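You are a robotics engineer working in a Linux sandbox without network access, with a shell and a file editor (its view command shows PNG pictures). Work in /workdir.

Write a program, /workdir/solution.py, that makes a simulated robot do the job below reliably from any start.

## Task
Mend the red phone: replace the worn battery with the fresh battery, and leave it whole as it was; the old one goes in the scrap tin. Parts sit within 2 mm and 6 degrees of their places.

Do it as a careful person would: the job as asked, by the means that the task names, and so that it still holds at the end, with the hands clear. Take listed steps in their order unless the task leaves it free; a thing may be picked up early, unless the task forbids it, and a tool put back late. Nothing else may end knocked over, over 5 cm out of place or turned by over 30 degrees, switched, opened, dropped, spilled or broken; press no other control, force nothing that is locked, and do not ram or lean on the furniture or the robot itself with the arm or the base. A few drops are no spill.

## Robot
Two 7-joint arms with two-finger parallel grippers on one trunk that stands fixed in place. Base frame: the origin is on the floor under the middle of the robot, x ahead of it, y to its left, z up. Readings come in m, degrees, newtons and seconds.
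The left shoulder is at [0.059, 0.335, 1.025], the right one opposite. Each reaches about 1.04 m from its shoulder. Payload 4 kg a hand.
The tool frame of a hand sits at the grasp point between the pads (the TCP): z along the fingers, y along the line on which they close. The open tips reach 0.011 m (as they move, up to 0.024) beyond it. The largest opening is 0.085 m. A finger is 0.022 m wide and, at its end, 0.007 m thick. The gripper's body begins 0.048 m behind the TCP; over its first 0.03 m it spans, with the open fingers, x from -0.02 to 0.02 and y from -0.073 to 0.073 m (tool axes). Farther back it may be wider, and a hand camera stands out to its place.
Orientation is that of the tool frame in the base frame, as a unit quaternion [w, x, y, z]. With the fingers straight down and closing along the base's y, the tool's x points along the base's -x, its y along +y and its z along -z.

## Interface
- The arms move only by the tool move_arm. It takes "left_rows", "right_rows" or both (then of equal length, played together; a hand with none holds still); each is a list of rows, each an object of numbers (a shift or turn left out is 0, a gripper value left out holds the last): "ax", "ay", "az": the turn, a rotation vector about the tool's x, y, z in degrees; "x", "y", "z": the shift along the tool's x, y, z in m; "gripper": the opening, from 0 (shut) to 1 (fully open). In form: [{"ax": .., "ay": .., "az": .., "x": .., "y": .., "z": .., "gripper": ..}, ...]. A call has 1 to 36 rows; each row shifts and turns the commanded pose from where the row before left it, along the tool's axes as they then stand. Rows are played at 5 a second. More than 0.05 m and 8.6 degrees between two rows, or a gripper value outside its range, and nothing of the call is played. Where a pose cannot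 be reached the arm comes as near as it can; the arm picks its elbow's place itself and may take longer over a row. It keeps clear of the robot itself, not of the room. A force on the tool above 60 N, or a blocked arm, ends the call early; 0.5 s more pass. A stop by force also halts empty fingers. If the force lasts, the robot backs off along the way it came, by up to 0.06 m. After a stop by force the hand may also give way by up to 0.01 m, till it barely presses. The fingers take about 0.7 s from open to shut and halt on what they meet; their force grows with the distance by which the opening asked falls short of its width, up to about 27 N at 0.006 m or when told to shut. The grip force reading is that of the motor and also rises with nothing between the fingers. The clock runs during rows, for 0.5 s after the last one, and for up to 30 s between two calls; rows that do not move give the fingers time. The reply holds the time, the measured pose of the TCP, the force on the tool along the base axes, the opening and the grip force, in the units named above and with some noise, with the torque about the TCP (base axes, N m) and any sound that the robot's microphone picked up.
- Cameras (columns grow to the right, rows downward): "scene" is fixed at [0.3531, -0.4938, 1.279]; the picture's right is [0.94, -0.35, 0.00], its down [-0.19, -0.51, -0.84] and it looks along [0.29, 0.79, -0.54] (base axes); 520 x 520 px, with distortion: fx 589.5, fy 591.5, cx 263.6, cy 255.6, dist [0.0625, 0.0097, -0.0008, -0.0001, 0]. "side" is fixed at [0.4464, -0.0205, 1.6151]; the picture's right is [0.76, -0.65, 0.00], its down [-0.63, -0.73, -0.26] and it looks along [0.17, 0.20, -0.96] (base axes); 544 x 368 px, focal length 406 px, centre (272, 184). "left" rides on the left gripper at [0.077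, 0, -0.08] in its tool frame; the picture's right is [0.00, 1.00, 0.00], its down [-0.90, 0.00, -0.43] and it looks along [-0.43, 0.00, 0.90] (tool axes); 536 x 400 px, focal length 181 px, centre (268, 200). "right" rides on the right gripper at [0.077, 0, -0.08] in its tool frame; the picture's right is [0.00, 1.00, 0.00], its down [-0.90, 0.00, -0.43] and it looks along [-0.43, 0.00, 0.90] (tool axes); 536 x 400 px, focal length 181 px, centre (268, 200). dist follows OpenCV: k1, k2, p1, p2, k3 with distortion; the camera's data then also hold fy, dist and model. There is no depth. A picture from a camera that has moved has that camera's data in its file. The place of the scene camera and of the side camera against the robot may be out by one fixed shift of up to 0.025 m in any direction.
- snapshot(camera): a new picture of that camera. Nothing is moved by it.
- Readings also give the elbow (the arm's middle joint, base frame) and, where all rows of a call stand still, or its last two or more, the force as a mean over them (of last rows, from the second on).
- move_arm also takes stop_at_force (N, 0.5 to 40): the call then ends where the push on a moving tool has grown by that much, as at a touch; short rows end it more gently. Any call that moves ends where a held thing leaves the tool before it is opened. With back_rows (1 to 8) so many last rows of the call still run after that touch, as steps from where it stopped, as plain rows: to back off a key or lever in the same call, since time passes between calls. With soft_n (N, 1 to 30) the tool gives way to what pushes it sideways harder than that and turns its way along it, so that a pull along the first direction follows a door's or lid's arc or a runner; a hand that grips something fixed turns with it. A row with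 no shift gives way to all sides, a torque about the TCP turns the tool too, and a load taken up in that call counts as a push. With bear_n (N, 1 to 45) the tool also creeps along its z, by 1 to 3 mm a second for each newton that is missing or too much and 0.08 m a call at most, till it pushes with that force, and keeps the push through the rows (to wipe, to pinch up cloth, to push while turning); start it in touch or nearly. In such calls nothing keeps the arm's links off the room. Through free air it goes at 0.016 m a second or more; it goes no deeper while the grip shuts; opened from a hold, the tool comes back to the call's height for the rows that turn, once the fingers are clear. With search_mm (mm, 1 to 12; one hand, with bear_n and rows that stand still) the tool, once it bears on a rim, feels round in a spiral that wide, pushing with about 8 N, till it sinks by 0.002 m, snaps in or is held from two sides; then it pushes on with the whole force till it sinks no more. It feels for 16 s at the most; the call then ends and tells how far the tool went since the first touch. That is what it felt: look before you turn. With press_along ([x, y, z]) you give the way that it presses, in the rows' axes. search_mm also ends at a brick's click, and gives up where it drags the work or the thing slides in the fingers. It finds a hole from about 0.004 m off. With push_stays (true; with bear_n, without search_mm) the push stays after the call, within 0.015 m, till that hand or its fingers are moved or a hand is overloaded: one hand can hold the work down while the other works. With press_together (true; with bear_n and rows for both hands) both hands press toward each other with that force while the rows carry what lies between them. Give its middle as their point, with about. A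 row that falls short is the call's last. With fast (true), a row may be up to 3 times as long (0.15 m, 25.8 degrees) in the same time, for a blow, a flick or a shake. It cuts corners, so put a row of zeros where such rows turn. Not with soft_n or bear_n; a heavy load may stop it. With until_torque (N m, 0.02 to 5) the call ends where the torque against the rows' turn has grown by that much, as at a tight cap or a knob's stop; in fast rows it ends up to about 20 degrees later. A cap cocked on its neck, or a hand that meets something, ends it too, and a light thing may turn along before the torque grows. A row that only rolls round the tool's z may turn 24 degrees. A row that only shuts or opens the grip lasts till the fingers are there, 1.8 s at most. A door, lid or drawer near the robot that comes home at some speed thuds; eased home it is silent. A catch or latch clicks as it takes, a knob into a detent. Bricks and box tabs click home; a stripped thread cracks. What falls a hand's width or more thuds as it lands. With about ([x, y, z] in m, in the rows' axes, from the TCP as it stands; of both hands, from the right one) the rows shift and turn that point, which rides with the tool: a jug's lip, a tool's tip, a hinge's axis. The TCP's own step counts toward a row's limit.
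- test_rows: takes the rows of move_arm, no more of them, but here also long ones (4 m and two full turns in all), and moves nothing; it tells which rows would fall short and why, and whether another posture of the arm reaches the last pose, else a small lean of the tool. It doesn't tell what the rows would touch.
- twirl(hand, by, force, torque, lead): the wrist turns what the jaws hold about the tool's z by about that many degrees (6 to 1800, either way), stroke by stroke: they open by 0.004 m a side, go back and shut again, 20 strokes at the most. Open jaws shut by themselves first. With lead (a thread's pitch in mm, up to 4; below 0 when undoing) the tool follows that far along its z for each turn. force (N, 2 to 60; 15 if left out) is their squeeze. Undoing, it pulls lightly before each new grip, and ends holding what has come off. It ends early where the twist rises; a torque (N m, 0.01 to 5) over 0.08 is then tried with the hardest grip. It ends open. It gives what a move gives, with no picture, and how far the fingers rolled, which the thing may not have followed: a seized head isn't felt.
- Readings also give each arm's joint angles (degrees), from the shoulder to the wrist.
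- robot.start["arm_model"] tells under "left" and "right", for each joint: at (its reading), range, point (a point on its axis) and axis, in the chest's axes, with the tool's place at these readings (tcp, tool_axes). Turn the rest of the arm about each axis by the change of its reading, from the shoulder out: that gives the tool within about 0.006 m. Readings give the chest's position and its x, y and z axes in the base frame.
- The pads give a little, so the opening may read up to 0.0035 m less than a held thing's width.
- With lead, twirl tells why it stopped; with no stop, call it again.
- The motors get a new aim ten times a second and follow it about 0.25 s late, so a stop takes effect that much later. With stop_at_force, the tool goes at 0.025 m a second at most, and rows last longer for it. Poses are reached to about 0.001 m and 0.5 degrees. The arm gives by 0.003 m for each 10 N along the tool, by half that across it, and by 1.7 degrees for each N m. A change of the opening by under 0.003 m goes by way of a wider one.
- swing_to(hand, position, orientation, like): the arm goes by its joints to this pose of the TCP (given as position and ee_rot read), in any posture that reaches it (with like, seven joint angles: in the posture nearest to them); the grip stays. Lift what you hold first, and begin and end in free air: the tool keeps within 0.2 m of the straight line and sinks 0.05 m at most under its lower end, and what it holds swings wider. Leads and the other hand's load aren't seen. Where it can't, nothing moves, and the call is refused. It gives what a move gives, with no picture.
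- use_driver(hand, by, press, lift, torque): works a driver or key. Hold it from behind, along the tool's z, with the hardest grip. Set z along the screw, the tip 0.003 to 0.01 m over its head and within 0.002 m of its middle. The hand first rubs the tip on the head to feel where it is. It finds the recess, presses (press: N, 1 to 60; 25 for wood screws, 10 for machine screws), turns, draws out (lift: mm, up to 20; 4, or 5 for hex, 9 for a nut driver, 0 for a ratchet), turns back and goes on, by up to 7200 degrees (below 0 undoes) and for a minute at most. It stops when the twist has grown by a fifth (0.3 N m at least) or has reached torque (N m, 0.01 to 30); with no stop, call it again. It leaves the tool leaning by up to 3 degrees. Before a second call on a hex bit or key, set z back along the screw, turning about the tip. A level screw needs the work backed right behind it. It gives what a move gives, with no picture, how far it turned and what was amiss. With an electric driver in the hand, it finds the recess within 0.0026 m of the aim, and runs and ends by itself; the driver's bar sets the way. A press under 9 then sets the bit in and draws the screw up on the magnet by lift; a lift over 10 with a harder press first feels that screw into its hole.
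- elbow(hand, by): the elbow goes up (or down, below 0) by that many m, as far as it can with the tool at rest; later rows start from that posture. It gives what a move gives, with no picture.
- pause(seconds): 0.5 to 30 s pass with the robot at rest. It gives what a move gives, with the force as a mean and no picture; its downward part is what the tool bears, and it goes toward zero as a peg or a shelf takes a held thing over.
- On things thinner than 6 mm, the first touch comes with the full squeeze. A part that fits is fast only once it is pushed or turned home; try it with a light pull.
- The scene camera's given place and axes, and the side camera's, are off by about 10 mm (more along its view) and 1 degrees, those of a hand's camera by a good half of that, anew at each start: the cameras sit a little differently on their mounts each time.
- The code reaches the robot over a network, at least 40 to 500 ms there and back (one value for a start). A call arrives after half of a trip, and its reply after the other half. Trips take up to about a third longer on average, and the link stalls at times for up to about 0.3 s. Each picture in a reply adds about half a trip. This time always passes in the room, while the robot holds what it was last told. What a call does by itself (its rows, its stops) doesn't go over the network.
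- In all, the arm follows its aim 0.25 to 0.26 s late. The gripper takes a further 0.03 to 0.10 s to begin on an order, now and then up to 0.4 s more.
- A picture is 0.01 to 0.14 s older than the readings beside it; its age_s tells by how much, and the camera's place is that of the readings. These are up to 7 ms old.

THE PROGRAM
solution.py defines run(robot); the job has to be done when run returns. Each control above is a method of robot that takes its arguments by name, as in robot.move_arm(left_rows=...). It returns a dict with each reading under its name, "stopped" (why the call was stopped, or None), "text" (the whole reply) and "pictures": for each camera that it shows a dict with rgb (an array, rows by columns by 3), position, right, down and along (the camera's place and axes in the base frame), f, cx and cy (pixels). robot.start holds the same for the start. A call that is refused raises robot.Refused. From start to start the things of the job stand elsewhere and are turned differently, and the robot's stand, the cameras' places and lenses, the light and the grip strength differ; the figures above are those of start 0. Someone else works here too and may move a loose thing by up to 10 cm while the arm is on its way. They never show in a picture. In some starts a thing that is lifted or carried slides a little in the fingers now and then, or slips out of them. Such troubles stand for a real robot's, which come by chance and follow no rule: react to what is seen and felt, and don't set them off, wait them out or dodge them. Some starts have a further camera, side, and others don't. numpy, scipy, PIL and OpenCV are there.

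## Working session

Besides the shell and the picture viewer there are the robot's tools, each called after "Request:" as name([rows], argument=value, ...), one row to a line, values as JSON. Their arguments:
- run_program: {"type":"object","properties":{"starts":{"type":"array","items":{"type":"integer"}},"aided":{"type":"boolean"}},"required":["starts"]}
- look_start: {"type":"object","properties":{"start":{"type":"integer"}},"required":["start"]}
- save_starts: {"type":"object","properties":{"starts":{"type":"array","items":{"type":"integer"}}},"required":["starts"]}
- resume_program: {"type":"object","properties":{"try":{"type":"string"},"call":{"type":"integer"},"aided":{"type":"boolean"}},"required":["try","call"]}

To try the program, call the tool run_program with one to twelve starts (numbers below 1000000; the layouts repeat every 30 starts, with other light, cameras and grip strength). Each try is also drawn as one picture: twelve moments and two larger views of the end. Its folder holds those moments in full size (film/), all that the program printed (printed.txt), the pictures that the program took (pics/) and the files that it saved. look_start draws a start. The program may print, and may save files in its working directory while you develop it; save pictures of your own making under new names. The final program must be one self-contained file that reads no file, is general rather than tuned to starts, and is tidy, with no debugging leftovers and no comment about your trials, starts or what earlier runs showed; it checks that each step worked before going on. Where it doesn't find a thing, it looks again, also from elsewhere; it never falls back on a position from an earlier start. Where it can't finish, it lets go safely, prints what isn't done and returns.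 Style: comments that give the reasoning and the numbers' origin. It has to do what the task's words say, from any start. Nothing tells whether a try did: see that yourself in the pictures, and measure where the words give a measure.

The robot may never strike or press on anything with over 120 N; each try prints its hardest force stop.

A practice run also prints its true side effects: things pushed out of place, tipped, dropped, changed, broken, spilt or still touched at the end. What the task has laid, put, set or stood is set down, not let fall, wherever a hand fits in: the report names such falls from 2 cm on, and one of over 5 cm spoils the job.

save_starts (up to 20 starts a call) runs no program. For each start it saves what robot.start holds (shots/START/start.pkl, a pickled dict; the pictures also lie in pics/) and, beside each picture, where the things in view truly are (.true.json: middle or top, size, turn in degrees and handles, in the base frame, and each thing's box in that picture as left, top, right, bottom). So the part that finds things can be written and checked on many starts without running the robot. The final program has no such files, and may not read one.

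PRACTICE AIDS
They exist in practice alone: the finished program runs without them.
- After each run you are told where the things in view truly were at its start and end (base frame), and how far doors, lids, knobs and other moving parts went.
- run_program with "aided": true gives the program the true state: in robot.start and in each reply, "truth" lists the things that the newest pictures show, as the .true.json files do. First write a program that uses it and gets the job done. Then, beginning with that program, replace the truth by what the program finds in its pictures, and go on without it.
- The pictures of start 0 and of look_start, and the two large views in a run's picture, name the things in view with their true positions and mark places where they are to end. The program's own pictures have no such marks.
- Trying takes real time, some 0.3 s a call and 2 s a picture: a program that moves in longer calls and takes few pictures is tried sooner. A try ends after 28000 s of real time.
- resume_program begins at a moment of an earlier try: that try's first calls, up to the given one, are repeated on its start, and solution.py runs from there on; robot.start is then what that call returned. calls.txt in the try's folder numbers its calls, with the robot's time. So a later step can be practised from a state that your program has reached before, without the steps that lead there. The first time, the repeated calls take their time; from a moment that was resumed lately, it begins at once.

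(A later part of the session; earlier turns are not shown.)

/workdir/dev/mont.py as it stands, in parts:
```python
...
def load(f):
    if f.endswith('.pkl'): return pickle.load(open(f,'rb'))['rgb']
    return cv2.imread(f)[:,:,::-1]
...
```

```bash
sed -n 820,1260p /workdir/solution.py
```

```text
        """Views of the bench from before the jig, slanted so that the tin's label shows."""
        for offset in ((-0.16, 0.12, 0.11), (-0.11, -0.06, 0.16)):
            yield self.look_from(self.phone[:3, 3] + offset, 0, pitch=20)

    def locate_tin(self, views):
        """Takes the tin's pose from these views or, failing that, from further ones."""
        further = (self.look_from(self.phone[:3, 3] + offset, yaw, pitch=20) for offset, yaw in (
            ((-0.22, 0.18, 0.08), 10), ((-0.22, 0.06, 0.08), 10), ((-0.16, 0.0, 0.1), 50), ((-0.2, -0.1, 0.1), 0)))
        for view in chain(views, further):
            tin = find_tin(view, self.phone[:3, 3] + (-0.09, 0.1, 0), 0.22, self.bench)
            if tin is not None:
                self.tin = tin
                return
        raise Stuck("the scrap tin is not to be seen")

    def map_bench(self, part, pose):
        """Maps the bench as it would be without this part."""
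        views = list(self.survey())
        self.locate_tin(views)
        bench = FreeBench(views, raised(self.phone, -PHONE_TOP), part.corners(pose, 12 * MM), self.first_map)
        self.first_map = self.first_map or bench
        for other, place in self.last_seen.items():
            if other is not part:
                bench.free &= ~bench.under(place, other.half_size)
        # The tin's floor looks like the bench, and the fingers grow thicker up to its rim.
        bench.free &= ~bench.under(self.tin, TIN_HALF_SIZE + 8 * MM)
        return bench

    def search(self, part):
        """Yields rough poses of a part: where it was last seen, then what views from higher up show."""
        if part in self.last_seen:
            yield self.last_seen[part]
        last = self.last_seen.get(part, self.phone)[:3, 3]
        for offset, height, yaw in (((0, 0), 100, 0), ((0, 0), 100, 90), ((0, 0), 100, 180),
                                    ((0, -90), 120, 0), ((0, 90), 120, 10), ((-90, 0), 120, 0),
                                    ((-90, -110), 120, 0), ((-90, 110), 120, 10), ((90, 0), 100, 0),
                                    ((0, -50), 90, 60), ((0, 50), 90, 60), ((-70, 0), 90, 60)):
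            # The hand stays before the leaflet and away from the door.
            around = np.clip(last[:2] + np.array(offset) * MM - self.phone[:2, 3], (-0.2, -0.2), (0.03, 0.2))
            view = self.look_from((*self.phone[:2, 3] + around, self.bench + height * MM), yaw)
            pose = self.face[part].find_anyhow(view, view.tool[:3, 3], 0.11, self.bench)
            if pose is not None:
                yield pose

    @staticmethod
    def grip_yaw(pose):
        """The tool's yaw for gripping across a part, out of the two that do."""
        least = least_yaw(pose[:3, 3]) - 14
        return (yaw_of(pose) - least) % 180 + least

    def measure(self, part, near):
        """Measures a part near a pose from several sides. None if it isn't there."""
        face, finds, agreeing, pose = self.face[part], [], [], None
        # The second view is from about where the hand will grip; the third is from the left.
        first, second, last = (60, 0, 130) if self.grip_yaw(near) < 45 else (30, 90, 150)
        for count, (yaw, aside) in enumerate(((first, 0), (second, 0), (0, 70 * MM), (last, 0))):
            view = self.look_over(frame((0, aside, 0)) @ near, yaw)
            found = face.find(view, near, radius=30 * MM, turn=24)
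            if found is None:
                found = face.find_anyhow(view, near[:3, 3], 40 * MM, self.bench)
            if found is not None:
                # A false match in one view must not spoil what the others show.
                finds.append((view, found))
                agreeing = [find for find in finds if face.agree(find[1], found, 25 * MM, 45)]
                pose = face.triangulate(*zip(*agreeing)) if len(agreeing) > 1 else None
                near = found if pose is None else pose
            # Two views do for a level part, three for one that leans.
            if (count and not finds) or (pose is not None and (tilt_of(pose) < 5 or len(agreeing) > 2)):
                break
        if pose is None or pose[2, 3] < self.bench + part.thickness - 3 * MM:
            return None
        # In its seat, a part's height is better known than it can be seen.
        seat = self.phone @ part.seat
        if np.linalg.norm(pose[:3, 3] - seat[:3, 3]) < 2 * MM and tilt_of(pose) < 5:
            return level((*pose[:2, 3], seat[2, 3]), yaw_of(pose))
        return part.settled(pose)

    def locate(self, part):
        """The exact pose of a part, whichever face is up. The hand ends above it."""
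        faces = [face for face in (part.front, part.back) if face is not None]
        for face in sorted(faces, key=lambda face: face is not self.face[part]):
            self.face[part] = face
            for rough in self.search(part):
                pose = self.measure(part, rough)
                if pose is not None:
                    self.last_seen[part] = pose
                    return pose
        raise Stuck(f"the {part.name} is not to be seen")

    # ---- Handling ----

    def rise(self):
        """Goes straight up till the fingertips, and what they hold, can travel. Tells whether they caught."""
        lowest = self.arm.tip_height
        if self.held:
            lowest = min(lowest, self.held.corners(self.arm.pose @ self.in_hand, 0)[:, 2].min())
        short = self.bench + TRAVEL_HEIGHT - lowest
        return short > 2 * MM and self.arm.move(raised(self.arm.aim, short), step=10 * MM, stop_at=CAUGHT)

    def approach(self, tool):
        """Takes the empty hand to above a pose, so high that even leaning fingers clear the tin."""
        self.rise()
        self.arm.move(raised(tool, max(0, self.bench + 80 * MM - tool[2, 3])))

    @staticmethod
    def tips_over(pose, height):
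        """The tool's pose with the fingertips that high over the middle of a part."""
        above = pointing_down(pose[:3, 3] + (0, 0, tip_reach(PRESSING_GAP) + height), Repair.grip_yaw(pose))
        return above @ frame(turn=(0, -least_pitch(above), 0))

    def press_on(self, pose, uncertainty=5 * MM):
        """Presses on the middle of a part with the fingertips. Gives the height felt, or None."""
        above = self.tips_over(pose, uncertainty)
        self.arm.move(raised(above, 15 * MM), gap=PRESSING_GAP)
        self.arm.move(above)
        height = None
        if self.arm.feel_down(2 * uncertainty + 2 * MM):
            self.arm.press()
            height = self.arm.tip_height
        self.arm.move(raised(above, 15 * MM), step=10 * MM)
        return height

    def check_grip(self):
        if self.arm.gap < self.span - 3 * MM:
            raise Mishap(f"the {self.held.name} slipped from the fingers")

    def measure_grip(self):
        """Sees how the part sits between the fingers, as it may have slid."""
        self.check_grip()
        part = self.held
        # A back is too plain to be measured from one view, and is never put into a seat.
        if self.face[part] is part.back:
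            return
        view = self.arm.look()
        pose = part.front.fit([view], self.arm.pose @ self.in_hand)
        if pose is None:
            pose = part.front.find(view, self.arm.pose @ self.in_hand, radius=20 * MM, turn=0)
        if pose is None:
            raise Mishap(f"the {part.name} does not show between the fingers")
        self.in_hand = inverse(self.arm.pose) @ part.settled(pose)

    def reach_round(self, part, pose, goal, span, bite):
        """Brings the fingers down on both sides of a part. Tells whether they found room."""
        arm = self.arm
        before = goal @ frame((0, 0, -12 * MM))
        self.approach(before)
        if arm.move(before, step=5 * MM, gap=span + FINGER_PLAY, stop_at=4):
            return False
        view = arm.look()
        still = self.face[part].fit([view], pose)
        if still is None or np.linalg.norm(view.pixels(still[:3, 3]) - view.pixels(pose[:3, 3])) > 5:
            raise Mishap(f"the {part.name} has moved")
        # The parts are thin, so the depth must be right to 0.5 mm: come down anew till it is.
        for _ in range(6):
            touched = arm.move(goal, step=2 * MM, stop_at=4) or arm.push > 3
            _, across, deeper = (inverse(goal) @ arm.pose)[:3, 3]
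            if touched or (abs(across) < 1 * MM and -0.5 * MM < deeper < 0.8 * MM):
                break
            arm.move(goal @ frame((0, 0, -3 * MM)))
        # A third of the bite can be spared, and more where a rolled hand's lower finger meets the bench.
        return (inverse(goal) @ arm.pose)[2, 3] > -0.35 * bite - 3 * MM * roll_of(goal) / 60

    def facing(self, place, hold):
        """A resting place, turned half round if the wrist couldn't lay the part there with this hold."""
        wound = not least_yaw(place[:3, 3]) - 14 < yaw_of(place @ hold) < 240
        return place @ spin(180) if wound else place

    def grip(self, part, pose, place, where, span, lean=0):
        """Tries a grip on a part that is to go to a place. Tells whether it holds."""
        arm, bite = self.arm, part.bite + self.face[part].look.depth / 2
        turned = wrapped(self.grip_yaw(pose @ where) - yaw_of(pose @ where))
        upright = where @ pointing_down((0, 0, tip_reach(span) - bite), turned)
        # The hand takes up half of a slope here, and the other half when it lays the part level.
        slope = np.degrees(np.arcsin((pose @ upright)[2, 0]))
        ends = (raised(end @ upright, 30 * MM) for end in (pose, self.facing(place, upright)))
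        pitch = least_pitch(*ends, wanted=lean + slope / 2)
        # Pitched fingers are raised by what the corner of their tips hangs lower.
        tips = (0, 0, 11 * MM * np.sin(np.radians(abs(pitch))) - bite)
        goal = pose @ where @ pointing_down(tips, turned, pitch) @ frame((0, 0, -tip_reach(span)))
        if not self.reach_round(part, pose, goal, span, bite):
            return False
        # Shut in one go, the tips can ride up over a thin edge.
        arm.set_gap(span + 3 * MM, span - 1 * MM, span - 4.5 * MM, span - SQUEEZE)
        if abs(arm.gap - span) > 3 * MM:
            raise Mishap(f"the fingers missed the {part.name}")
        self.held, self.span, self.gripped_at, self.in_hand = part, span, arm.pose, inverse(arm.pose) @ pose
        return True

    def slide(self, part, pose, shift):
        """Draws a part along under the fingertips."""
        above = self.tips_over(pose, 15 * MM)
        self.approach(above)
        self.arm.move(above, step=10 * MM, gap=PRESSING_GAP, stop_at=4)
        if self.arm.feel_down(20 * MM + part.thickness):
            self.arm.draw(shift)
            self.last_seen[part] = frame(shift) @ pose

    def way_clear(self, part, pose):
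        """The shift that brings a part 4 mm out from under the phone, whose sides overhang the jig."""
        x, y, z = part.corners(inverse(self.phone) @ pose, 0).T
        # The closed phone is 11 mm thick.
        inmost = min(y[(np.abs(x) < SHELL.length / 2) & (z < -11 * MM)], key=abs, default=SHELL.width)
        return np.sign(inmost) * max(0, SHELL.width / 2 + 4 * MM - abs(inmost)) * self.phone[:3, 1]

    def pick(self, part, pose, place, grips):
        """Pulls a part straight up, by the first grip that has room. Tells whether one had."""
        if self.face[part].period == 180:
            pose = pose @ spin(wrapped(self.grip_yaw(pose) - yaw_of(pose)))
        if not any(self.grip(part, pose, place, *grip) for grip in grips):
            return False
        shifts = [shift for shift in (self.way_clear(part, pose), (0, 0, 10 * MM)) if np.any(shift)]
        pulls = (self.arm.move(frame(shift) @ self.arm.aim, step=2 * MM, stop_at=CAUGHT) for shift in shifts)
        if any(pulls) or self.rise():
            self.check_grip()
            raise Mishap(f"the {part.name} does not come up")
        self.measure_grip()
        return True

    def bring(self, pose, **options):
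        """Moves the held part to a pose. Tells whether it met the touch that was asked for."""
        stopped = self.arm.move(pose @ inverse(self.in_hand), **options)
        self.check_grip()
        if stopped and "stop_at" not in options:
            raise Mishap(f"the {self.held.name} met something on its way")
        return stopped

    def bring_over(self, place):
        """Carries the held part to above a place, at travelling height, and sees how it sits."""
        self.rise()
        here, height = self.arm.pose @ self.in_hand, self.bench + TRAVEL_HEIGHT + self.held.thickness
        # A part that slips askew over the phone's edge lands badly, so it is turned clear of the phone.
        near, far = sorted((here, place), key=lambda pose: distance(pose, self.phone))
        if distance(near, self.phone) < 20 * MM and abs(wrapped(yaw_of(far) - yaw_of(near), 180)) > 20:
            self.bring(self.facing(level((*far[:2, 3], height), yaw_of(self.phone)), inverse(self.in_hand)))
        self.bring(raised(place, height - place[2, 3]))
        self.measure_grip()

    def height_over(self, pose):
        return (self.arm.pose @ self.in_hand)[2, 3] - pose[2, 3]

    def release(self):
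        part = self.held
        self.last_seen[part] = levelled(self.arm.pose @ self.in_hand)
        self.held = None
        self.arm.set_gap(self.span + FINGER_PLAY)
        self.rise()

    def let_go(self):
        """After a mishap: puts back what is still between the fingers, opens them and rises."""
        if self.held and self.arm.gap > self.span - 3 * MM:
            origin = self.gripped_at
            if distance(origin, self.arm.pose) > 5 * MM:
                self.rise()
                self.arm.move(raised(origin, self.arm.aim[2, 3] - origin[2, 3]), stop_at=CAUGHT)
            self.arm.move(raised(origin, -5 * MM), step=2 * MM, stop_at=3)
        if self.held:
            self.release()
        elif self.arm.tip_height < self.bench + TRAVEL_HEIGHT:
            self.arm.set_gap(min(self.arm.gap + FINGER_PLAY, OPEN))
            self.rise()

    def set_down(self, place):
        """Carries the held part to a resting place, and lets go once it is borne at that height."""
        part, place = self.held, self.facing(place, inverse(self.in_hand))
        self.bring_over(place)
        touched = self.bring(raised(place, 6 * MM), step=5 * MM, stop_at=4) or self.arm.feel_down(14 * MM)
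        self.check_grip()
        # One view tells a held part's height to 5 mm at worst; a touch higher up is an obstacle.
        if not touched or self.height_over(place) > 6 * MM:
            raise Mishap(f"the place for the {part.name} does not feel as it looked")
        self.release()
        return self.see(part)

    def see(self, part):
        """The part's pose, if it lies about where it was last let go."""
        pose = self.last_seen[part]
        view = self.look_over(pose, self.grip_yaw(pose))
        found = self.face[part].find(view, pose, radius=20 * MM, turn=18)
        if found is None:
            raise Mishap(f"the {part.name} is not where it was put")
        # One view tells the distance poorly: slide along the line of sight to the height felt.
        ray = found[:3, 3] - view.eye[:3, 3]
        return frame(ray * (pose[2, 3] - found[2, 3]) / ray[2]) @ found

    # ---- The steps ----

    def on_bench(self, part, pose):
        return tilt_of(pose) < 1 and abs(pose[2, 3] - part.thickness - self.bench) < 2 * MM

    def in_tin(self, pose):
        inside = np.abs(WORN.corners(inverse(self.tin) @ pose, 0)[:, :2]) < TIN_HALF_SIZE + 3 * MM
        return inside.all() and pose[2, 3] < self.bench + 20 * MM

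    def move_to_open(self, part, pose, yaws=(0, 90)):
        """Lays a part on the open bench by any grip. If none has room, it is drawn that way first."""
        bench = self.map_bench(part, pose)
        spot = bench.spot(part, yaws)
        if spot is None or not self.pick(part, pose, spot, part.grips(pose, self.face[part])):
            self.slide(part, pose, bench.way_out(part, pose))
            raise Mishap(f"the fingers found no room round the {part.name}")
        return self.set_down(spot)

    def take(self, part, pose, place):
        """Picks a part up squarely across its middle. One that leans or is hemmed in is moved first."""
        square = [(frame(), part.width)]
        if tilt_of(pose) > 12 or not self.pick(part, pose, place, square):
            self.move_to_open(part, pose)
            if not self.pick(part, self.locate(part), place, square):
                raise Mishap(f"the fingers found no room beside the {part.name}")

    def turn_over(self, part, pose):
        """Stands a part on one end, 15 degrees past upright, and lets it topple onto its other face."""
        arm = self.arm
        short, long = sorted((part.length, part.width))
        crosswise = 90 if long == part.width else 0
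        self.move_to_open(part, pose, yaws=[crosswise])
        pose = self.locate(part)
        # The hand takes the near end leaning one way, and lets go leaning the other way.
        near_end = level(pose[:3, 3], wrapped(yaw_of(pose) + crosswise, 180)) @ frame((-0.33 * long, 0, 0))
        if not self.grip(part, pose, pose, inverse(pose) @ near_end, short, lean=29):
            raise Mishap(f"the fingers found no room beside the {part.name}")
        # A lean toward the robot's right, 60 degrees off the arm, keeps the elbow from the door.
        yaw = least_yaw(pose[:3, 3]) + 235
        leaning = pointing_down((0, 0, 0), yaw, -76)
        corners = part.corners(leaning @ self.in_hand, 0)
        foot = corners[np.argsort(corners[:, 2])[:2]].mean(axis=0)
        leaning[:3, 3] = carry_points(level(pose[:3, 3], yaw), (-long / 2, 0, -part.thickness)) - foot
        # Between the two leans the hand turns round upright, which is in reach within 0.66 m.
        outward = (pose[:3, 3] - LEFT_SHOULDER) * (1, 1, 0)
        aloft = pose[:3, 3] + (0, 0, TRAVEL_HEIGHT + long) - outward * max(0, 1 - 0.66 / np.linalg.norm(outward))
        upright = pointing_down(aloft, yaw)
        arm.move(raised(arm.aim, long), step=10 * MM)
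        for tool in (pointing_down(aloft, yaw_of(arm.aim)), upright, raised(leaning, TRAVEL_HEIGHT)):
            self.check_grip()
            arm.move(tool)
        if not arm.move(raised(leaning, 5 * MM), step=5 * MM, stop_at=3):
            arm.feel_down(10 * MM)
        arm.set_gap(OPEN)
        self.held, self.face[part], self.last_seen[part] = None, part.front, level(pose[:3, 3], yaw + crosswise)
        for tool in (raised(arm.aim, TRAVEL_HEIGHT), upright):
            arm.move(tool)
        pose = self.locate(part)
        if self.face[part] is not part.front:
            raise Mishap(f"the {part.name} still lies face down")
        return pose

    def lay_aside(self, part):
        pose = self.locate(part)
        if not self.on_bench(part, pose):
            self.move_to_open(part, pose)

    def scrap(self, part):
        self.locate_tin(self.survey())
        pose = self.locate(part)
        if self.in_tin(pose):
            return
        # In the middle of the tin, the battery and the fingers fit at any turn.
        middle = self.tin[:3, 3] + (0, 0, part.thickness)
        place = level(middle, max(yaw_of(self.phone), least_yaw(middle)))
        self.take(part, pose, place)
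        pose = self.set_down(place)
        # The tin is loose, and may have been moved meanwhile.
        self.locate_tin(self.survey())
        if not self.in_tin(pose):
            raise Mishap(f"the {part.name} is not in the tin")

    def put_on(self, part):
        arm, seat = self.arm, self.phone @ part.seat
        pose = self.locate(part)
        if self.face[part] is not part.front:
            pose = self.turn_over(part, pose)
        self.take(part, pose, seat)
        self.bring_over(seat)
        arm.latched = False
        # A seat takes a part from about 1 mm off. After two misses, try a little to each side.
        for nudge in ((0, 0), (0, 0), (0.7, 0), (-0.7, 0), (0, 0.6), (0, -0.6)):
            target = seat @ frame((*np.array(nudge) * MM, 0))
            self.bring(raised(target, 9 * MM), step=5 * MM)
            self.measure_grip()
            self.bring(raised(target, 9 * MM))
            self.bring(raised(target, -3 * MM), step=1.5 * MM, stop_at=3)
            if not arm.latched:
                arm.press()
                self.check_grip()
            # So near its seat without a snap, it is the fingertips that bear: press it home after.
            if arm.latched or self.height_over(seat) < 1 * MM:
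                break
        self.release()
        # Opening the fingers can pop a part loose again, so it is always pressed home.
        height = self.press_on(seat)
        pose = self.see(part)
        if height is None or abs(height - seat[2, 3]) > 1 * MM or not arm.latched:
            raise Mishap(f"the {part.name} did not snap home")
        if not part.front.agree(pose, seat, 2 * MM, 3):
            raise Mishap(f"the {part.name} sits askew")

    def withdraw(self):
        self.let_go()
        if self.phone is not None:
            self.look_from(self.phone[:3, 3] + (-0.12, 0.05, 0.18), 0)


def run(robot):
    repair = Repair(robot)
    steps = [("take off the back shell", repair.lay_aside, SHELL),
             ("take off the strap", repair.lay_aside, STRAP),
             ("put the worn battery in the scrap tin", repair.scrap, WORN),
             ("put in the fresh battery", repair.put_on, FRESH),
             ("put on the strap", repair.put_on, STRAP),
             ("put on the back shell", repair.put_on, SHELL)]
    try:
        repair.get_ready()
        while steps:
            words, step, part = steps[0]
            for _ in range(TRIES):
                try:
                    step(part)
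                    break
                except Mishap as mishap:
                    print(f"To {words}: {mishap}.")
                    repair.let_go()
            else:
                raise Stuck(f"{TRIES} goes failed")
            steps.pop(0)
        print("The phone is mended.")
    except (Stuck, robot.Refused) as reason:
        print(f"Stopped: {reason}. Not done: {'; '.join(words for words, _, _ in steps)}.")
    repair.withdraw()
```

Request:
run_program(starts=[130,131,132,133,134,135,136,137,138,139,140,141])

```text
start 130: the program ran to its end; ended at 352 s after 205 calls; force stops 0; side effects: none; picture: runs/039_start130/film.png
truly, at the start (base frame, m): red phone body middle [0.678, 0.1, 0.765], turned -90.0 degrees; fresh battery middle [0.683, 0.003, 0.754], turned -88.0 degrees; red back shell middle [0.678, 0.1, 0.768], turned -90.0 degrees; tin top [0.67, 0.27, 0.744], turned -120.0 degrees; new screen middle [0.585, -0.114, 0.753], turned -90.0 degrees; scrap tin middle [0.67, 0.27, 0.755], turned -120.0 degrees; blue phone middle [0.585, -0.206, 0.756], turned -90.0 degrees; door lever middle [0.339, 0.572, 1.021], turned to -0.0 degrees (shut 0.0, open 40.0); press parts mat middle [0.662, -0.16, 0.746], turned -90.0 degrees; battery mat middle [0.683, 0.003, 0.746], turned -88.0 degrees; pressure plate middle [0.739, -0.114, 0.756], turned -90.0 degrees; red phone leaflet middle [0.866, 0.199, 0.885], turned -88.0 degrees; yellow rubber pad middle [0.739, -0.206, 0.754], turned -90.0 degrees
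truly, at the end (base frame, m): red phone body middle [0.678, 0.1, 0.765], turned -90.0 degrees; fresh battery middle [0.671, 0.1, 0.766], turned -90.0 degrees; red back shell middle [0.678, 0.1, 0.768], turned -90.0 degrees; worn battery middle [0.67, 0.271, 0.746], turned -90.0 degrees; tin top [0.67, 0.27, 0.744], turned -120.0 degrees; scrap tin middle [0.67, 0.27, 0.755], turned -120.0 degrees; battery mat middle [0.683, 0.003, 0.746], turned -88.0 degrees; red phone leaflet middle [0.866, 0.199, 0.885], turned -88.0 degrees; new screen middle [0.585, -0.114, 0.753], turned -90.0 degrees; blue phone middle [0.585, -0.206, 0.756], turned -90.0 degrees; pressure plate middle [0.739, -0.114, 0.756], turned -90.0 degrees; press parts mat middle [0.662, -0.16, 0.746], turned -90.0 degrees; yellow rubber pad middle [0.739, -0.206, 0.754], turned -90.0 degrees
truly, parts that move: door lever turns from 0 (shut) to 40 (open) degrees: -0 at the start, -0 to -0 on the way, -0 at the end
The phone is mended.

start 131: the program ran to its end; ended at 363 s after 192 calls; force stops 0; side effects: none; picture: runs/039_start131/film.png
truly, at the start (base frame, m): red phone body middle [0.678, 0.05, 0.765], turned -90.0 degrees; fresh battery middle [0.657, -0.061, 0.754], turned -93.0 degrees; red back shell middle [0.678, 0.05, 0.768], turned -90.0 degrees; tin top [0.648, 0.165, 0.744], turned -97.0 degrees; blue phone middle [0.585, -0.256, 0.756], turned -90.0 degrees; new screen middle [0.585, -0.164, 0.753], turned -90.0 degrees; scrap tin middle [0.648, 0.165, 0.755], turned -97.0 degrees; press parts mat middle [0.662, -0.21, 0.746], turned -90.0 degrees; battery mat middle [0.657, -0.061, 0.746], turned -93.0 degrees; pressure plate middle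 [0.739, -0.164, 0.756], turned -90.0 degrees; yellow rubber pad middle [0.739, -0.256, 0.754], turned -90.0 degrees; door lever middle [0.339, 0.522, 1.021], turned to -0.0 degrees (shut 0.0, open 40.0); red phone leaflet middle [0.848, 0.139, 0.885], turned -90.0 degrees; screen press leaflet middle [0.882, -0.395, 0.885], turned -90.0 degrees
truly, at the end (base frame, m): red phone body middle [0.678, 0.05, 0.765], turned -90.0 degrees; fresh battery middle [0.671, 0.05, 0.766], turned -90.0 degrees; red back shell middle [0.678, 0.05, 0.768], turned -90.0 degrees; worn battery middle [0.647, 0.165, 0.746], turned -90.0 degrees; tin top [0.648, 0.165, 0.744], turned -97.0 degrees; scrap tin middle [0.648, 0.165, 0.755], turned -97.0 degrees; battery mat middle [0.657, -0.061, 0.746], turned -93.0 degrees; red phone leaflet middle [0.848, 0.139, 0.885], turned -90.0 degrees; new screen middle [0.585, -0.164, 0.753], turned -90.0 degrees; blue phone middle [0.585, -0.256, 0.756], turned -90.0 degrees; pressure plate middle [0.739, -0.164, 0.756], turned -90.0 degrees; press parts mat middle [0.662, -0.21, 0.746], turned -90.0 degrees; yellow rubber pad middle [0.739, -0.256, 0.754], turned -90.0 degrees
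truly, parts that move: door lever turns from 0 (shut) to 40 (open) degrees: -0 at the start, -0 to -0 on the way, -0 at the end
The phone is mended.

start 132: the program ran to its end; ended at 387 s after 206 calls; force stops 0; side effects: none; picture: runs/039_start132/film.png
truly, at the start (base frame, m): red phone body middle [0.678, 0.1, 0.765], turned -90.0 degrees; fresh battery middle [0.736, 0.003, 0.754], turned -88.0 degrees; red back shell middle [0.678, 0.1, 0.768], turned -90.0 degrees; tin top [0.662, 0.274, 0.744], turned -93.0 degrees; blue phone middle [0.585, -0.206, 0.756], turned -90.0 degrees; new screen middle [0.585, -0.114, 0.753], turned -90.0 degrees; press parts mat middle [0.662, -0.16, 0.746], turned -90.0 degrees; pressure plate middle [0.739, -0.114, 0.756], turned -90.0 degrees; yellow rubber pad middle [0.739, -0.206, 0.754], turned -90.0 degrees; door lever middle [0.339, 0.572, 1.021], turned to -0.0 degrees (shut 0.0, open 40.0); battery mat middle [0.736, 0.003, 0.746], turned -88.0 degrees; scrap tin middle [0.662, 0.274, 0.755], turned -93.0 degrees; screen press leaflet middle [0.882, -0.345, 0.885], turned -90.0 degrees
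truly, at the end (base frame, m): red phone body middle [0.678, 0.1, 0.765], turned -90.0 degrees; fresh battery middle [0.671, 0.1, 0.766], turned -90.0 degrees; red back shell middle [0.678, 0.1, 0.768], turned -90.0 degrees; worn battery middle [0.661, 0.272, 0.746], turned -90.0 degrees; tin top [0.662, 0.274, 0.744], turned -93.0 degrees; scrap tin middle [0.662, 0.274, 0.755], turned -93.0 degrees; battery mat middle [0.736, 0.003, 0.746], turned -88.0 degrees; new screen middle [0.585, -0.114, 0.753], turned -90.0 degrees; red phone leaflet middle [0.855, 0.291, 0.885], turned -89.0 degrees; blue phone middle [0.585, -0.206, 0.756], turned -90.0 degrees; pressure plate middle [0.739, -0.114, 0.756], turned -90.0 degrees; press parts mat middle [0.662, -0.16, 0.746], turned -90.0 degrees; yellow rubber pad middle [0.739, -0.206, 0.754], turned -90.0 degrees
truly, parts that move: door lever turns from 0 (shut) to 40 (open) degrees: -0 at the start, -0 to -0 on the way, -0 at the end
To put the worn battery in the scrap tin: the worn battery slipped from the fingers.
The phone is mended.

start 133: the program ran to its end; ended at 367 s after 199 calls; force stops 0; side effects: none; picture: runs/039_start133/film.png
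truly, at the start (base frame, m): red phone body middle [0.678, 0.1, 0.765], turned -90.0 degrees; fresh battery middle [0.66, 0.003, 0.754], turned -82.0 degrees; red back shell middle [0.678, 0.1, 0.768], turned -90.0 degrees; tin top [0.633, 0.271, 0.744], turned -100.0 degrees; door lever middle [0.339, 0.572, 1.021], turned to -0.0 degrees (shut 0.0, open 40.0); scrap tin middle [0.633, 0.271, 0.755], turned -100.0 degrees; new screen middle [0.585, -0.114, 0.753], turned -90.0 degrees; blue phone middle [0.585, -0.206, 0.756], turned -90.0 degrees; press parts mat middle [0.662, -0.16, 0.746], turned -90.0 degrees; red phone leaflet middle [0.857, 0.252, 0.885], turned -88.0 degrees; battery mat middle [0.66, 0.003, 0.746], turned -82.0 degrees; pressure plate middle [0.739, -0.114, 0.756], turned -90.0 degrees; yellow rubber pad middle [0.739, -0.206, 0.754], turned -90.0 degrees
truly, at the end (base frame, m): red phone body middle [0.678, 0.1, 0.765], turned -90.0 degrees; fresh battery middle [0.671, 0.1, 0.766], turned -90.0 degrees; red back shell middle [0.678, 0.1, 0.768], turned -90.0 degrees; worn battery middle [0.634, 0.272, 0.746], turned -90.0 degrees; tin top [0.633, 0.271, 0.744], turned -100.0 degrees; scrap tin middle [0.633, 0.271, 0.755], turned -100.0 degrees; battery mat middle [0.66, 0.003, 0.746], turned -82.0 degrees; red phone leaflet middle [0.857, 0.252, 0.885], turned -88.0 degrees; new screen middle [0.585, -0.114, 0.753], turned -90.0 degrees; blue phone middle [0.585, -0.206, 0.756], turned -90.0 degrees; pressure plate middle [0.739, -0.114, 0.756], turned -90.0 degrees; press parts mat middle [0.662, -0.16, 0.746], turned -90.0 degrees; yellow rubber pad middle [0.739, -0.206, 0.754], turned -90.0 degrees
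truly, parts that move: door lever turns from 0 (shut) to 40 (open) degrees: -0 at the start, -0 to -0 on the way, -0 at the end
The phone is mended.

start 134: the program ran to its end; ended at 349 s after 192 calls; force stops 0; side effects: none; picture: runs/039_start134/film.png
truly, at the start (base frame, m): red phone body middle [0.678, 0.15, 0.765], turned -90.0 degrees; fresh battery middle [0.665, 0.042, 0.754], turned -88.0 degrees; red back shell middle [0.678, 0.15, 0.768], turned -90.0 degrees; tin top [0.615, 0.275, 0.744], turned -94.0 degrees; door lever middle [0.339, 0.622, 1.021], turned to -0.0 degrees (shut 0.0, open 40.0); blue phone middle [0.585, -0.156, 0.756], turned -90.0 degrees; new screen middle [0.585, -0.064, 0.753], turned -90.0 degrees; scrap tin middle [0.615, 0.275, 0.755], turned -94.0 degrees; press parts mat middle [0.662, -0.11, 0.746], turned -90.0 degrees; battery mat middle [0.665, 0.042, 0.746], turned -88.0 degrees; yellow rubber pad middle [0.739, -0.156, 0.754], turned -90.0 degrees; pressure plate middle [0.739, -0.064, 0.756], turned -90.0 degrees
truly, at the end (base frame, m): red phone body middle [0.678, 0.15, 0.765], turned -90.0 degrees; fresh battery middle [0.671, 0.15, 0.766], turned -90.0 degrees; red back shell middle [0.678, 0.15, 0.768], turned -90.0 degrees; worn battery middle [0.614, 0.278, 0.746], turned -90.0 degrees; tin top [0.615, 0.275, 0.744], turned -94.0 degrees; scrap tin middle [0.615, 0.275, 0.755], turned -94.0 degrees; battery mat middle [0.665, 0.042, 0.746], turned -88.0 degrees; red phone leaflet middle [0.861, 0.235, 0.885], turned -87.0 degrees; new screen middle [0.585, -0.064, 0.753], turned -90.0 degrees; pressure plate middle [0.739, -0.064, 0.756], turned -90.0 degrees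; press parts mat middle [0.662, -0.11, 0.746], turned -90.0 degrees; blue phone middle [0.585, -0.156, 0.756], turned -90.0 degrees; washer mat middle [0.673, -0.473, 0.746], turned -90.0 degrees; yellow rubber pad middle [0.739, -0.156, 0.754], turned -90.0 degrees
truly, parts that move: door lever turns from 0 (shut) to 40 (open) degrees: -0 at the start, -0 to -0 on the way, -0 at the end
The phone is mended.

start 135: the program ran to its end; ended at 441 s after 199 calls; force stops 0; side effects: none; picture: runs/039_start135/film.png
truly, at the start (base frame, m): red phone body middle [0.678, 0.1, 0.765], turned -90.0 degrees; fresh battery middle [0.617, -0.001, 0.754], turned -88.0 degrees; red back shell middle [0.678, 0.1, 0.768], turned -90.0 degrees; tin top [0.708, 0.253, 0.744], turned -110.0 degrees; door lever middle [0.339, 0.572, 1.021], turned to -0.0 degrees (shut 0.0, open 40.0); new screen middle [0.585, -0.114, 0.753], turned -90.0 degrees; scrap tin middle [0.708, 0.253, 0.755], turned -110.0 degrees; blue phone middle [0.585, -0.206, 0.756], turned -90.0 degrees; battery mat middle [0.617, -0.001, 0.746], turned -88.0 degrees; press parts mat middle [0.662, -0.16, 0.746], turned -90.0 degrees; pressure plate middle [0.739, -0.114, 0.756], turned -90.0 degrees; red phone leaflet middle [0.873, 0.169, 0.885], turned -92.0 degrees; yellow rubber pad middle [0.739, -0.206, 0.754], turned -90.0 degrees
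truly, at the end (base frame, m): red phone body middle [0.678, 0.1, 0.765], turned -90.0 degrees; fresh battery middle [0.671, 0.1, 0.766], turned -90.0 degrees; red back shell middle [0.678, 0.1, 0.768], turned -90.0 degrees; worn battery middle [0.706, 0.25, 0.746], turned -90.0 degrees; tin top [0.708, 0.253, 0.744], turned -110.0 degrees; battery mat middle [0.617, -0.001, 0.746], turned -88.0 degrees; scrap tin middle [0.708, 0.253, 0.755], turned -110.0 degrees; red phone leaflet middle [0.873, 0.169, 0.885], turned -92.0 degrees; new screen middle [0.585, -0.114, 0.753], turned -90.0 degrees; blue phone middle [0.585, -0.206, 0.756], turned -90.0 degrees; pressure plate middle [0.739, -0.114, 0.756], turned -90.0 degrees; press parts mat middle [0.662, -0.16, 0.746], turned -90.0 degrees; yellow rubber pad middle [0.739, -0.206, 0.754], turned -90.0 degrees
truly, parts that move: door lever turns from 0 (shut) to 40 (open) degrees: -0 at the start, -0 to -0 on the way, -0 at the end
The phone is mended.

start 136: the program ran to its end; ended at 573 s after 276 calls; force stops 0; side effects: none; picture: runs/039_start136/film.png
truly, at the start (base frame, m): red phone body middle [0.678, 0.1, 0.765], turned -90.0 degrees; fresh battery middle [0.626, -0.009, 0.754], turned -85.0 degrees; red back shell middle [0.678, 0.1, 0.768], turned -90.0 degrees; tin top [0.619, 0.215, 0.744], turned -73.0 degrees; new screen middle [0.585, -0.114, 0.753], turned -90.0 degrees; door lever middle [0.339, 0.572, 1.021], turned to -0.0 degrees (shut 0.0, open 40.0); blue phone middle [0.585, -0.206, 0.756], turned -90.0 degrees; battery mat middle [0.626, -0.009, 0.746], turned -85.0 degrees; press parts mat middle [0.662, -0.16, 0.746], turned -90.0 degrees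; pressure plate middle [0.739, -0.114, 0.756], turned -90.0 degrees; scrap tin middle [0.619, 0.215, 0.755], turned -73.0 degrees; yellow rubber pad middle [0.739, -0.206, 0.754], turned -90.0 degrees; red phone leaflet middle [0.861, 0.199, 0.885], turned -93.0 degrees
truly, at the end (base frame, m): red phone body middle [0.678, 0.1, 0.765], turned -90.0 degrees; fresh battery middle [0.671, 0.1, 0.766], turned -90.0 degrees; red back shell middle [0.678, 0.1, 0.768], turned -90.0 degrees; worn battery middle [0.617, 0.216, 0.746], turned -90.0 degrees; tin top [0.619, 0.215, 0.744], turned -73.0 degrees; scrap tin middle [0.619, 0.215, 0.755], turned -73.0 degrees; battery mat middle [0.626, -0.008, 0.746], turned -86.0 degrees; red phone leaflet middle [0.861, 0.199, 0.885], turned -93.0 degrees; new screen middle [0.585, -0.114, 0.753], turned -90.0 degrees; blue phone middle [0.585, -0.206, 0.756], turned -90.0 degrees; pressure plate middle [0.739, -0.114, 0.756], turned -90.0 degrees; press parts mat middle [0.662, -0.16, 0.746], turned -90.0 degrees; yellow rubber pad middle [0.739, -0.206, 0.754], turned -90.0 degrees
truly, parts that move: door lever turns from 0 (shut) to 40 (open) degrees: -0 at the start, -0 to -0 on the way, -0 at the end
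To take off the back shell: the back shell slipped from the fingers.
To put on the back shell: the back shell slipped from the fingers.
The phone is mended.

start 137: the program ran to its end; ended at 389 s after 204 calls; force stops 0; side effects: none; picture: runs/039_start137/film.png
truly, at the start (base frame, m): red phone body middle [0.728, 0.2, 0.765], turned -90.0 degrees; fresh battery middle [0.749, 0.113, 0.754], turned -93.0 degrees; red back shell middle [0.728, 0.2, 0.768], turned -90.0 degrees; tin top [0.684, 0.306, 0.744], turned -91.0 degrees; door lever middle [0.389, 0.672, 1.021], turned to -0.0 degrees (shut 0.0, open 40.0); blue phone middle [0.635, -0.106, 0.756], turned -90.0 degrees; new screen middle [0.635, -0.014, 0.753], turned -90.0 degrees; press parts mat middle [0.712, -0.06, 0.746], turned -90.0 degrees; yellow rubber pad middle [0.789, -0.106, 0.754], turned -90.0 degrees; pressure plate middle [0.789, -0.014, 0.756], turned -90.0 degrees; scrap tin middle [0.684, 0.306, 0.755], turned -91.0 degrees; battery mat middle [0.749, 0.113, 0.746], turned -93.0 degrees; screen press leaflet middle [0.932, -0.245, 0.885], turned -90.0 degrees
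truly, at the end (base frame, m): red phone body middle [0.728, 0.2, 0.765], turned -90.0 degrees; fresh battery middle [0.721, 0.2, 0.766], turned -90.0 degrees; red back shell middle [0.728, 0.2, 0.768], turned -90.0 degrees; worn battery middle [0.683, 0.303, 0.746], turned -87.0 degrees; tin top [0.684, 0.306, 0.744], turned -91.0 degrees; scrap tin middle [0.684, 0.306, 0.755], turned -91.0 degrees; battery mat middle [0.749, 0.113, 0.746], turned -93.0 degrees; red phone leaflet middle [0.912, 0.299, 0.885], turned -93.0 degrees; new screen middle [0.635, -0.014, 0.753], turned -90.0 degrees; pressure plate middle [0.789, -0.014, 0.756], turned -90.0 degrees; press parts mat middle [0.712, -0.06, 0.746], turned -90.0 degrees; blue phone middle [0.635, -0.106, 0.756], turned -90.0 degrees; yellow rubber pad middle [0.789, -0.106, 0.754], turned -90.0 degrees
truly, parts that move: door lever turns from 0 (shut) to 40 (open) degrees: -0 at the start, -0 to -0 on the way, -0 at the end
To put the worn battery in the scrap tin: the worn battery slipped from the fingers.
The phone is mended.

start 138: the program ran to its end; ended at 414 s after 187 calls; force stops 0; side effects: none; picture: runs/039_start138/film.png
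truly, at the start (base frame, m): red phone body middle [0.678, 0.1, 0.765], turned -90.0 degrees; fresh battery middle [0.617, 0.007, 0.754], turned -96.0 degrees; red back shell middle [0.678, 0.1, 0.768], turned -90.0 degrees; tin top [0.695, 0.243, 0.744], turned -112.0 degrees; new screen middle [0.585, -0.114, 0.753], turned -90.0 degrees; blue phone middle [0.585, -0.206, 0.756], turned -90.0 degrees; door lever middle [0.339, 0.572, 1.021], turned to -0.0 degrees (shut 0.0, open 40.0); press parts mat middle [0.662, -0.16, 0.746], turned -90.0 degrees; battery mat middle [0.617, 0.007, 0.746], turned -96.0 degrees; pressure plate middle [0.739, -0.114, 0.756], turned -90.0 degrees; yellow rubber pad middle [0.739, -0.206, 0.754], turned -90.0 degrees; scrap tin middle [0.695, 0.243, 0.755], turned -112.0 degrees; screen press leaflet middle [0.882, -0.345, 0.885], turned -90.0 degrees
truly, at the end (base frame, m): red phone body middle [0.678, 0.1, 0.765], turned -90.0 degrees; fresh battery middle [0.671, 0.1, 0.766], turned -90.0 degrees; red back shell middle [0.678, 0.1, 0.768], turned -90.0 degrees; worn battery middle [0.694, 0.242, 0.746], turned -90.0 degrees; tin top [0.695, 0.243, 0.744], turned -112.0 degrees; battery mat middle [0.617, 0.007, 0.746], turned -96.0 degrees; scrap tin middle [0.695, 0.243, 0.755], turned -112.0 degrees; red phone leaflet middle [0.87, 0.189, 0.885], turned -89.0 degrees; new screen middle [0.585, -0.114, 0.753], turned -90.0 degrees; blue phone middle [0.585, -0.206, 0.756], turned -90.0 degrees; pressure plate middle [0.739, -0.114, 0.756], turned -90.0 degrees; press parts mat middle [0.662, -0.16, 0.746], turned -90.0 degrees; yellow rubber pad middle [0.739, -0.206, 0.754], turned -90.0 degrees
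truly, parts that move: door lever turns from 0 (shut) to 40 (open) degrees: -0 at the start, -0 to -0 on the way, -0 at the end
The phone is mended.

start 139: the program ran to its end; ended at 360 s after 189 calls; force stops 0; side effects: none; picture: runs/039_start139/film.png
truly, at the start (base frame, m): red phone body middle [0.678, 0.1, 0.765], turned -90.0 degrees; fresh battery middle [0.642, 0.002, 0.754], turned -100.0 degrees; red back shell middle [0.678, 0.1, 0.768], turned -90.0 degrees; tin top [0.649, 0.259, 0.744], turned -71.0 degrees; door lever middle [0.339, 0.572, 1.021], turned to -0.0 degrees (shut 0.0, open 40.0); new screen middle [0.585, -0.114, 0.753], turned -90.0 degrees; blue phone middle [0.585, -0.206, 0.756], turned -90.0 degrees; scrap tin middle [0.649, 0.259, 0.755], turned -71.0 degrees; press parts mat middle [0.662, -0.16, 0.746], turned -90.0 degrees; battery mat middle [0.642, 0.002, 0.746], turned -100.0 degrees; pressure plate middle [0.739, -0.114, 0.756], turned -90.0 degrees; yellow rubber pad middle [0.739, -0.206, 0.754], turned -90.0 degrees
truly, at the end (base frame, m): red phone body middle [0.678, 0.1, 0.765], turned -90.0 degrees; fresh battery middle [0.671, 0.1, 0.766], turned -90.0 degrees; red back shell middle [0.678, 0.1, 0.768], turned -90.0 degrees; worn battery middle [0.647, 0.258, 0.746], turned -90.0 degrees; tin top [0.649, 0.259, 0.744], turned -71.0 degrees; scrap tin middle [0.649, 0.259, 0.755], turned -71.0 degrees; battery mat middle [0.642, 0.002, 0.746], turned -100.0 degrees; new screen middle [0.585, -0.114, 0.753], turned -90.0 degrees; red phone leaflet middle [0.878, 0.215, 0.885], turned -89.0 degrees; blue phone middle [0.585, -0.206, 0.756], turned -90.0 degrees; pressure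 plate middle [0.739, -0.114, 0.756], turned -90.0 degrees; press parts mat middle [0.662, -0.16, 0.746], turned -90.0 degrees; yellow rubber pad middle [0.739, -0.206, 0.754], turned -90.0 degrees
truly, parts that move: door lever turns from 0 (shut) to 40 (open) degrees: -0 at the start, -0 to -0 on the way, -0 at the end
The phone is mended.

start 140: the program ran to its end; ended at 357 s after 190 calls; force stops 0; side effects: none; picture: runs/039_start140/film.png
truly, at the start (base frame, m): red phone body middle [0.678, 0.05, 0.765], turned -90.0 degrees; fresh battery middle [0.695, -0.043, 0.754], turned -85.0 degrees; red back shell middle [0.678, 0.05, 0.768], turned -90.0 degrees; tin top [0.707, 0.199, 0.744], turned -76.0 degrees; scrap tin middle [0.707, 0.199, 0.755], turned -76.0 degrees; new screen middle [0.585, -0.164, 0.753], turned -90.0 degrees; red phone leaflet middle [0.878, 0.212, 0.885], turned -91.0 degrees; blue phone middle [0.585, -0.256, 0.756], turned -90.0 degrees; press parts mat middle [0.662, -0.21, 0.746], turned -90.0 degrees; battery mat middle [0.695, -0.043, 0.746], turned -85.0 degrees; pressure plate middle [0.739, -0.164, 0.756], turned -90.0 degrees
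truly, at the end (base frame, m): red phone body middle [0.678, 0.05, 0.765], turned -90.0 degrees; fresh battery middle [0.671, 0.05, 0.766], turned -90.0 degrees; red back shell middle [0.678, 0.05, 0.768], turned -90.0 degrees; worn battery middle [0.705, 0.199, 0.746], turned -90.0 degrees; tin top [0.707, 0.199, 0.744], turned -76.0 degrees; scrap tin middle [0.707, 0.199, 0.755], turned -76.0 degrees; battery mat middle [0.695, -0.043, 0.746], turned -85.0 degrees; new screen middle [0.585, -0.164, 0.753], turned -90.0 degrees; red phone leaflet middle [0.878, 0.212, 0.885], turned -91.0 degrees; blue phone middle [0.585, -0.256, 0.756], turned -90.0 degrees; pressure plate middle [0.739, -0.164, 0.756], turned -90.0 degrees; press parts mat middle [0.662, -0.21, 0.746], turned -90.0 degrees; yellow rubber pad middle [0.739, -0.256, 0.754], turned -90.0 degrees
The phone is mended.

start 141: the program ran to its end; ended at 439 s after 186 calls; force stops 0; side effects: none; picture: runs/039_start141/film.png
truly, at the start (base frame, m): red phone body middle [0.678, 0.1, 0.765], turned -90.0 degrees; fresh battery middle [0.647, -0.01, 0.754], turned -93.0 degrees; red back shell middle [0.678, 0.1, 0.768], turned -90.0 degrees; tin top [0.654, 0.247, 0.744], turned -87.0 degrees; scrap tin middle [0.654, 0.247, 0.755], turned -87.0 degrees; new screen middle [0.585, -0.114, 0.753], turned -90.0 degrees; blue phone middle [0.585, -0.206, 0.756], turned -90.0 degrees; battery mat middle [0.647, -0.01, 0.746], turned -93.0 degrees; press parts mat middle [0.662, -0.16, 0.746], turned -90.0 degrees; red phone leaflet middle [0.868, 0.188, 0.885], turned -88.0 degrees; pressure plate middle [0.739, -0.114, 0.756], turned -90.0 degrees
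truly, at the end (base frame, m): red phone body middle [0.678, 0.1, 0.765], turned -90.0 degrees; fresh battery middle [0.671, 0.1, 0.766], turned -90.0 degrees; red back shell middle [0.678, 0.1, 0.768], turned -90.0 degrees; worn battery middle [0.653, 0.246, 0.746], turned -90.0 degrees; tin top [0.654, 0.247, 0.744], turned -87.0 degrees; scrap tin middle [0.654, 0.247, 0.755], turned -87.0 degrees; battery mat middle [0.647, -0.01, 0.746], turned -93.0 degrees; red phone leaflet middle [0.868, 0.188, 0.885], turned -88.0 degrees; new screen middle [0.585, -0.114, 0.753], turned -90.0 degrees; blue phone middle [0.585, -0.206, 0.756], turned -90.0 degrees; pressure plate middle [0.739, -0.114, 0.756], turned -90.0 degrees; press parts mat middle [0.662, -0.16, 0.746], turned -90.0 degrees; yellow rubber pad middle [0.739, -0.206, 0.754], turned -90.0 degrees
The phone is mended.
```

View /workdir/runs/039_start136/film.png

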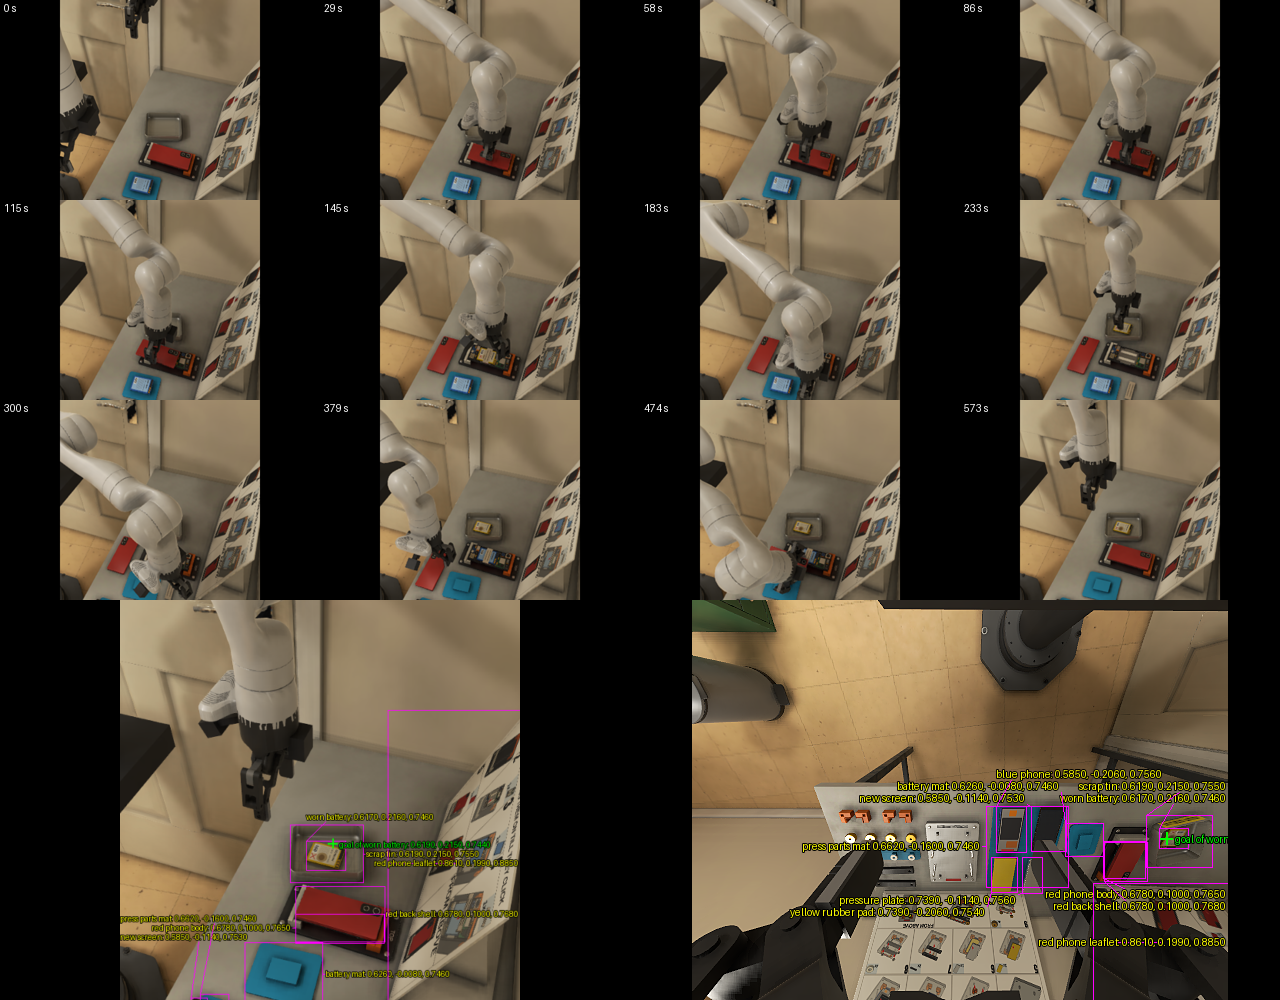

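```bash
cd /workdir/runs; ls 039_start136 039_start136/film; ls 039_start136/pics | tail -12; for s in $(seq 130 141); do echo -n "$s: "; ls 039_start$s/pics/*.png | wc -l; done; tail -5 039_start136/calls.txt | cut -c1-250
```

```text
039_start136:
calls.txt
film
film.png
pics
printed.txt
solution.py

039_start136/film:
00_0s.png
01_29s.png
02_58s.png
03_86s.png
04_115s.png
05_145s.png
06_183s.png
07_233s.png
08_300s.png
09_379s.png
10_474s.png
11_573s.png
293_left.json
293_left.png
299_left.json
299_left.png
302_left.json
302_left.png
304_left.json
304_left.png
317_left.json
317_left.png
319_left.json
319_left.png
130: 62
131: 59
132: 64
133: 59
134: 59
135: 60
136: 86
137: 63
138: 59
139: 59
140: 59
141: 59
272 566.0 s move_arm
273 568.5 s move_arm
274 568.7 s snapshot
275 572.1 s move_arm
276 572.4 s snapshot
```

```bash
cd /workdir; cat > dev/sheet.py <<'EOF'
import sys, glob, json, re, numpy as np, cv2
from PIL import Image
run=sys.argv[1]
# phone positions from the run report
P={130:(.678,.1),131:(.678,.05),132:(.678,.1),133:(.678,.1),134:(.678,.15),135:(.678,.1),136:(.678,.1),137:(.728,.2),138:(.678,.1),139:(.678,.1),140:(.678,.05),141:(.678,.1)}
tiles=[]
for s,(px,py) in P.items():
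    fs=sorted(glob.glob(f'runs/{run}_start{s}/pics/*_left.png'))
    pick=None
    # the last picture taken from over the phone in which its middle is not red
    for f in fs[::-1]:
        j=json.load(open(f[:-4]+'.json')); im=np.array(Image.open(f).convert('RGB'))
        R=np.array([j['right'],j['down'],j['along']]); e=np.array(j['position'])
        def pix(p):
            q=(p-e)@R.T; return j['f']*q[...,:2]/q[...,2:]+[j['cx'],j['cy']]
        if abs(e[1]-py)>0.02 or abs(e[0]-(px-0.084))>0.02: continue
        x,y=np.meshgrid(np.linspace(.075,-.075,300),np.linspace(.05,-.05,200),indexing='ij')
        at=pix(np.dstack([px+x,py+y,0*x+.77])).astype(np.float32)
        t=cv2.remap(im,at[...,0],at[...,1],cv2.INTER_CUBIC)
        c=t[130:200,70:130].reshape(-1,3).mean(0)
        if c[0]<1.7*c[1]: pick=t; break
    pick=np.ascontiguousarray(pick); cv2.putText(pick,f'{s} #{f.split("/")[-1][:3]}/{fs[-1].split("/")[-1][:3]}',(3,14),0,0.5,(255,255,0),1)
    tiles.append(pick)
Image.fromarray(np.vstack([np.hstack(tiles[:6]),np.hstack(tiles[6:])])).save('dev/strap_check.png')
EOF
python3 dev/sheet.py 039; cmp solution.py runs/039_start130/solution.py && echo same
```

```text
same
```

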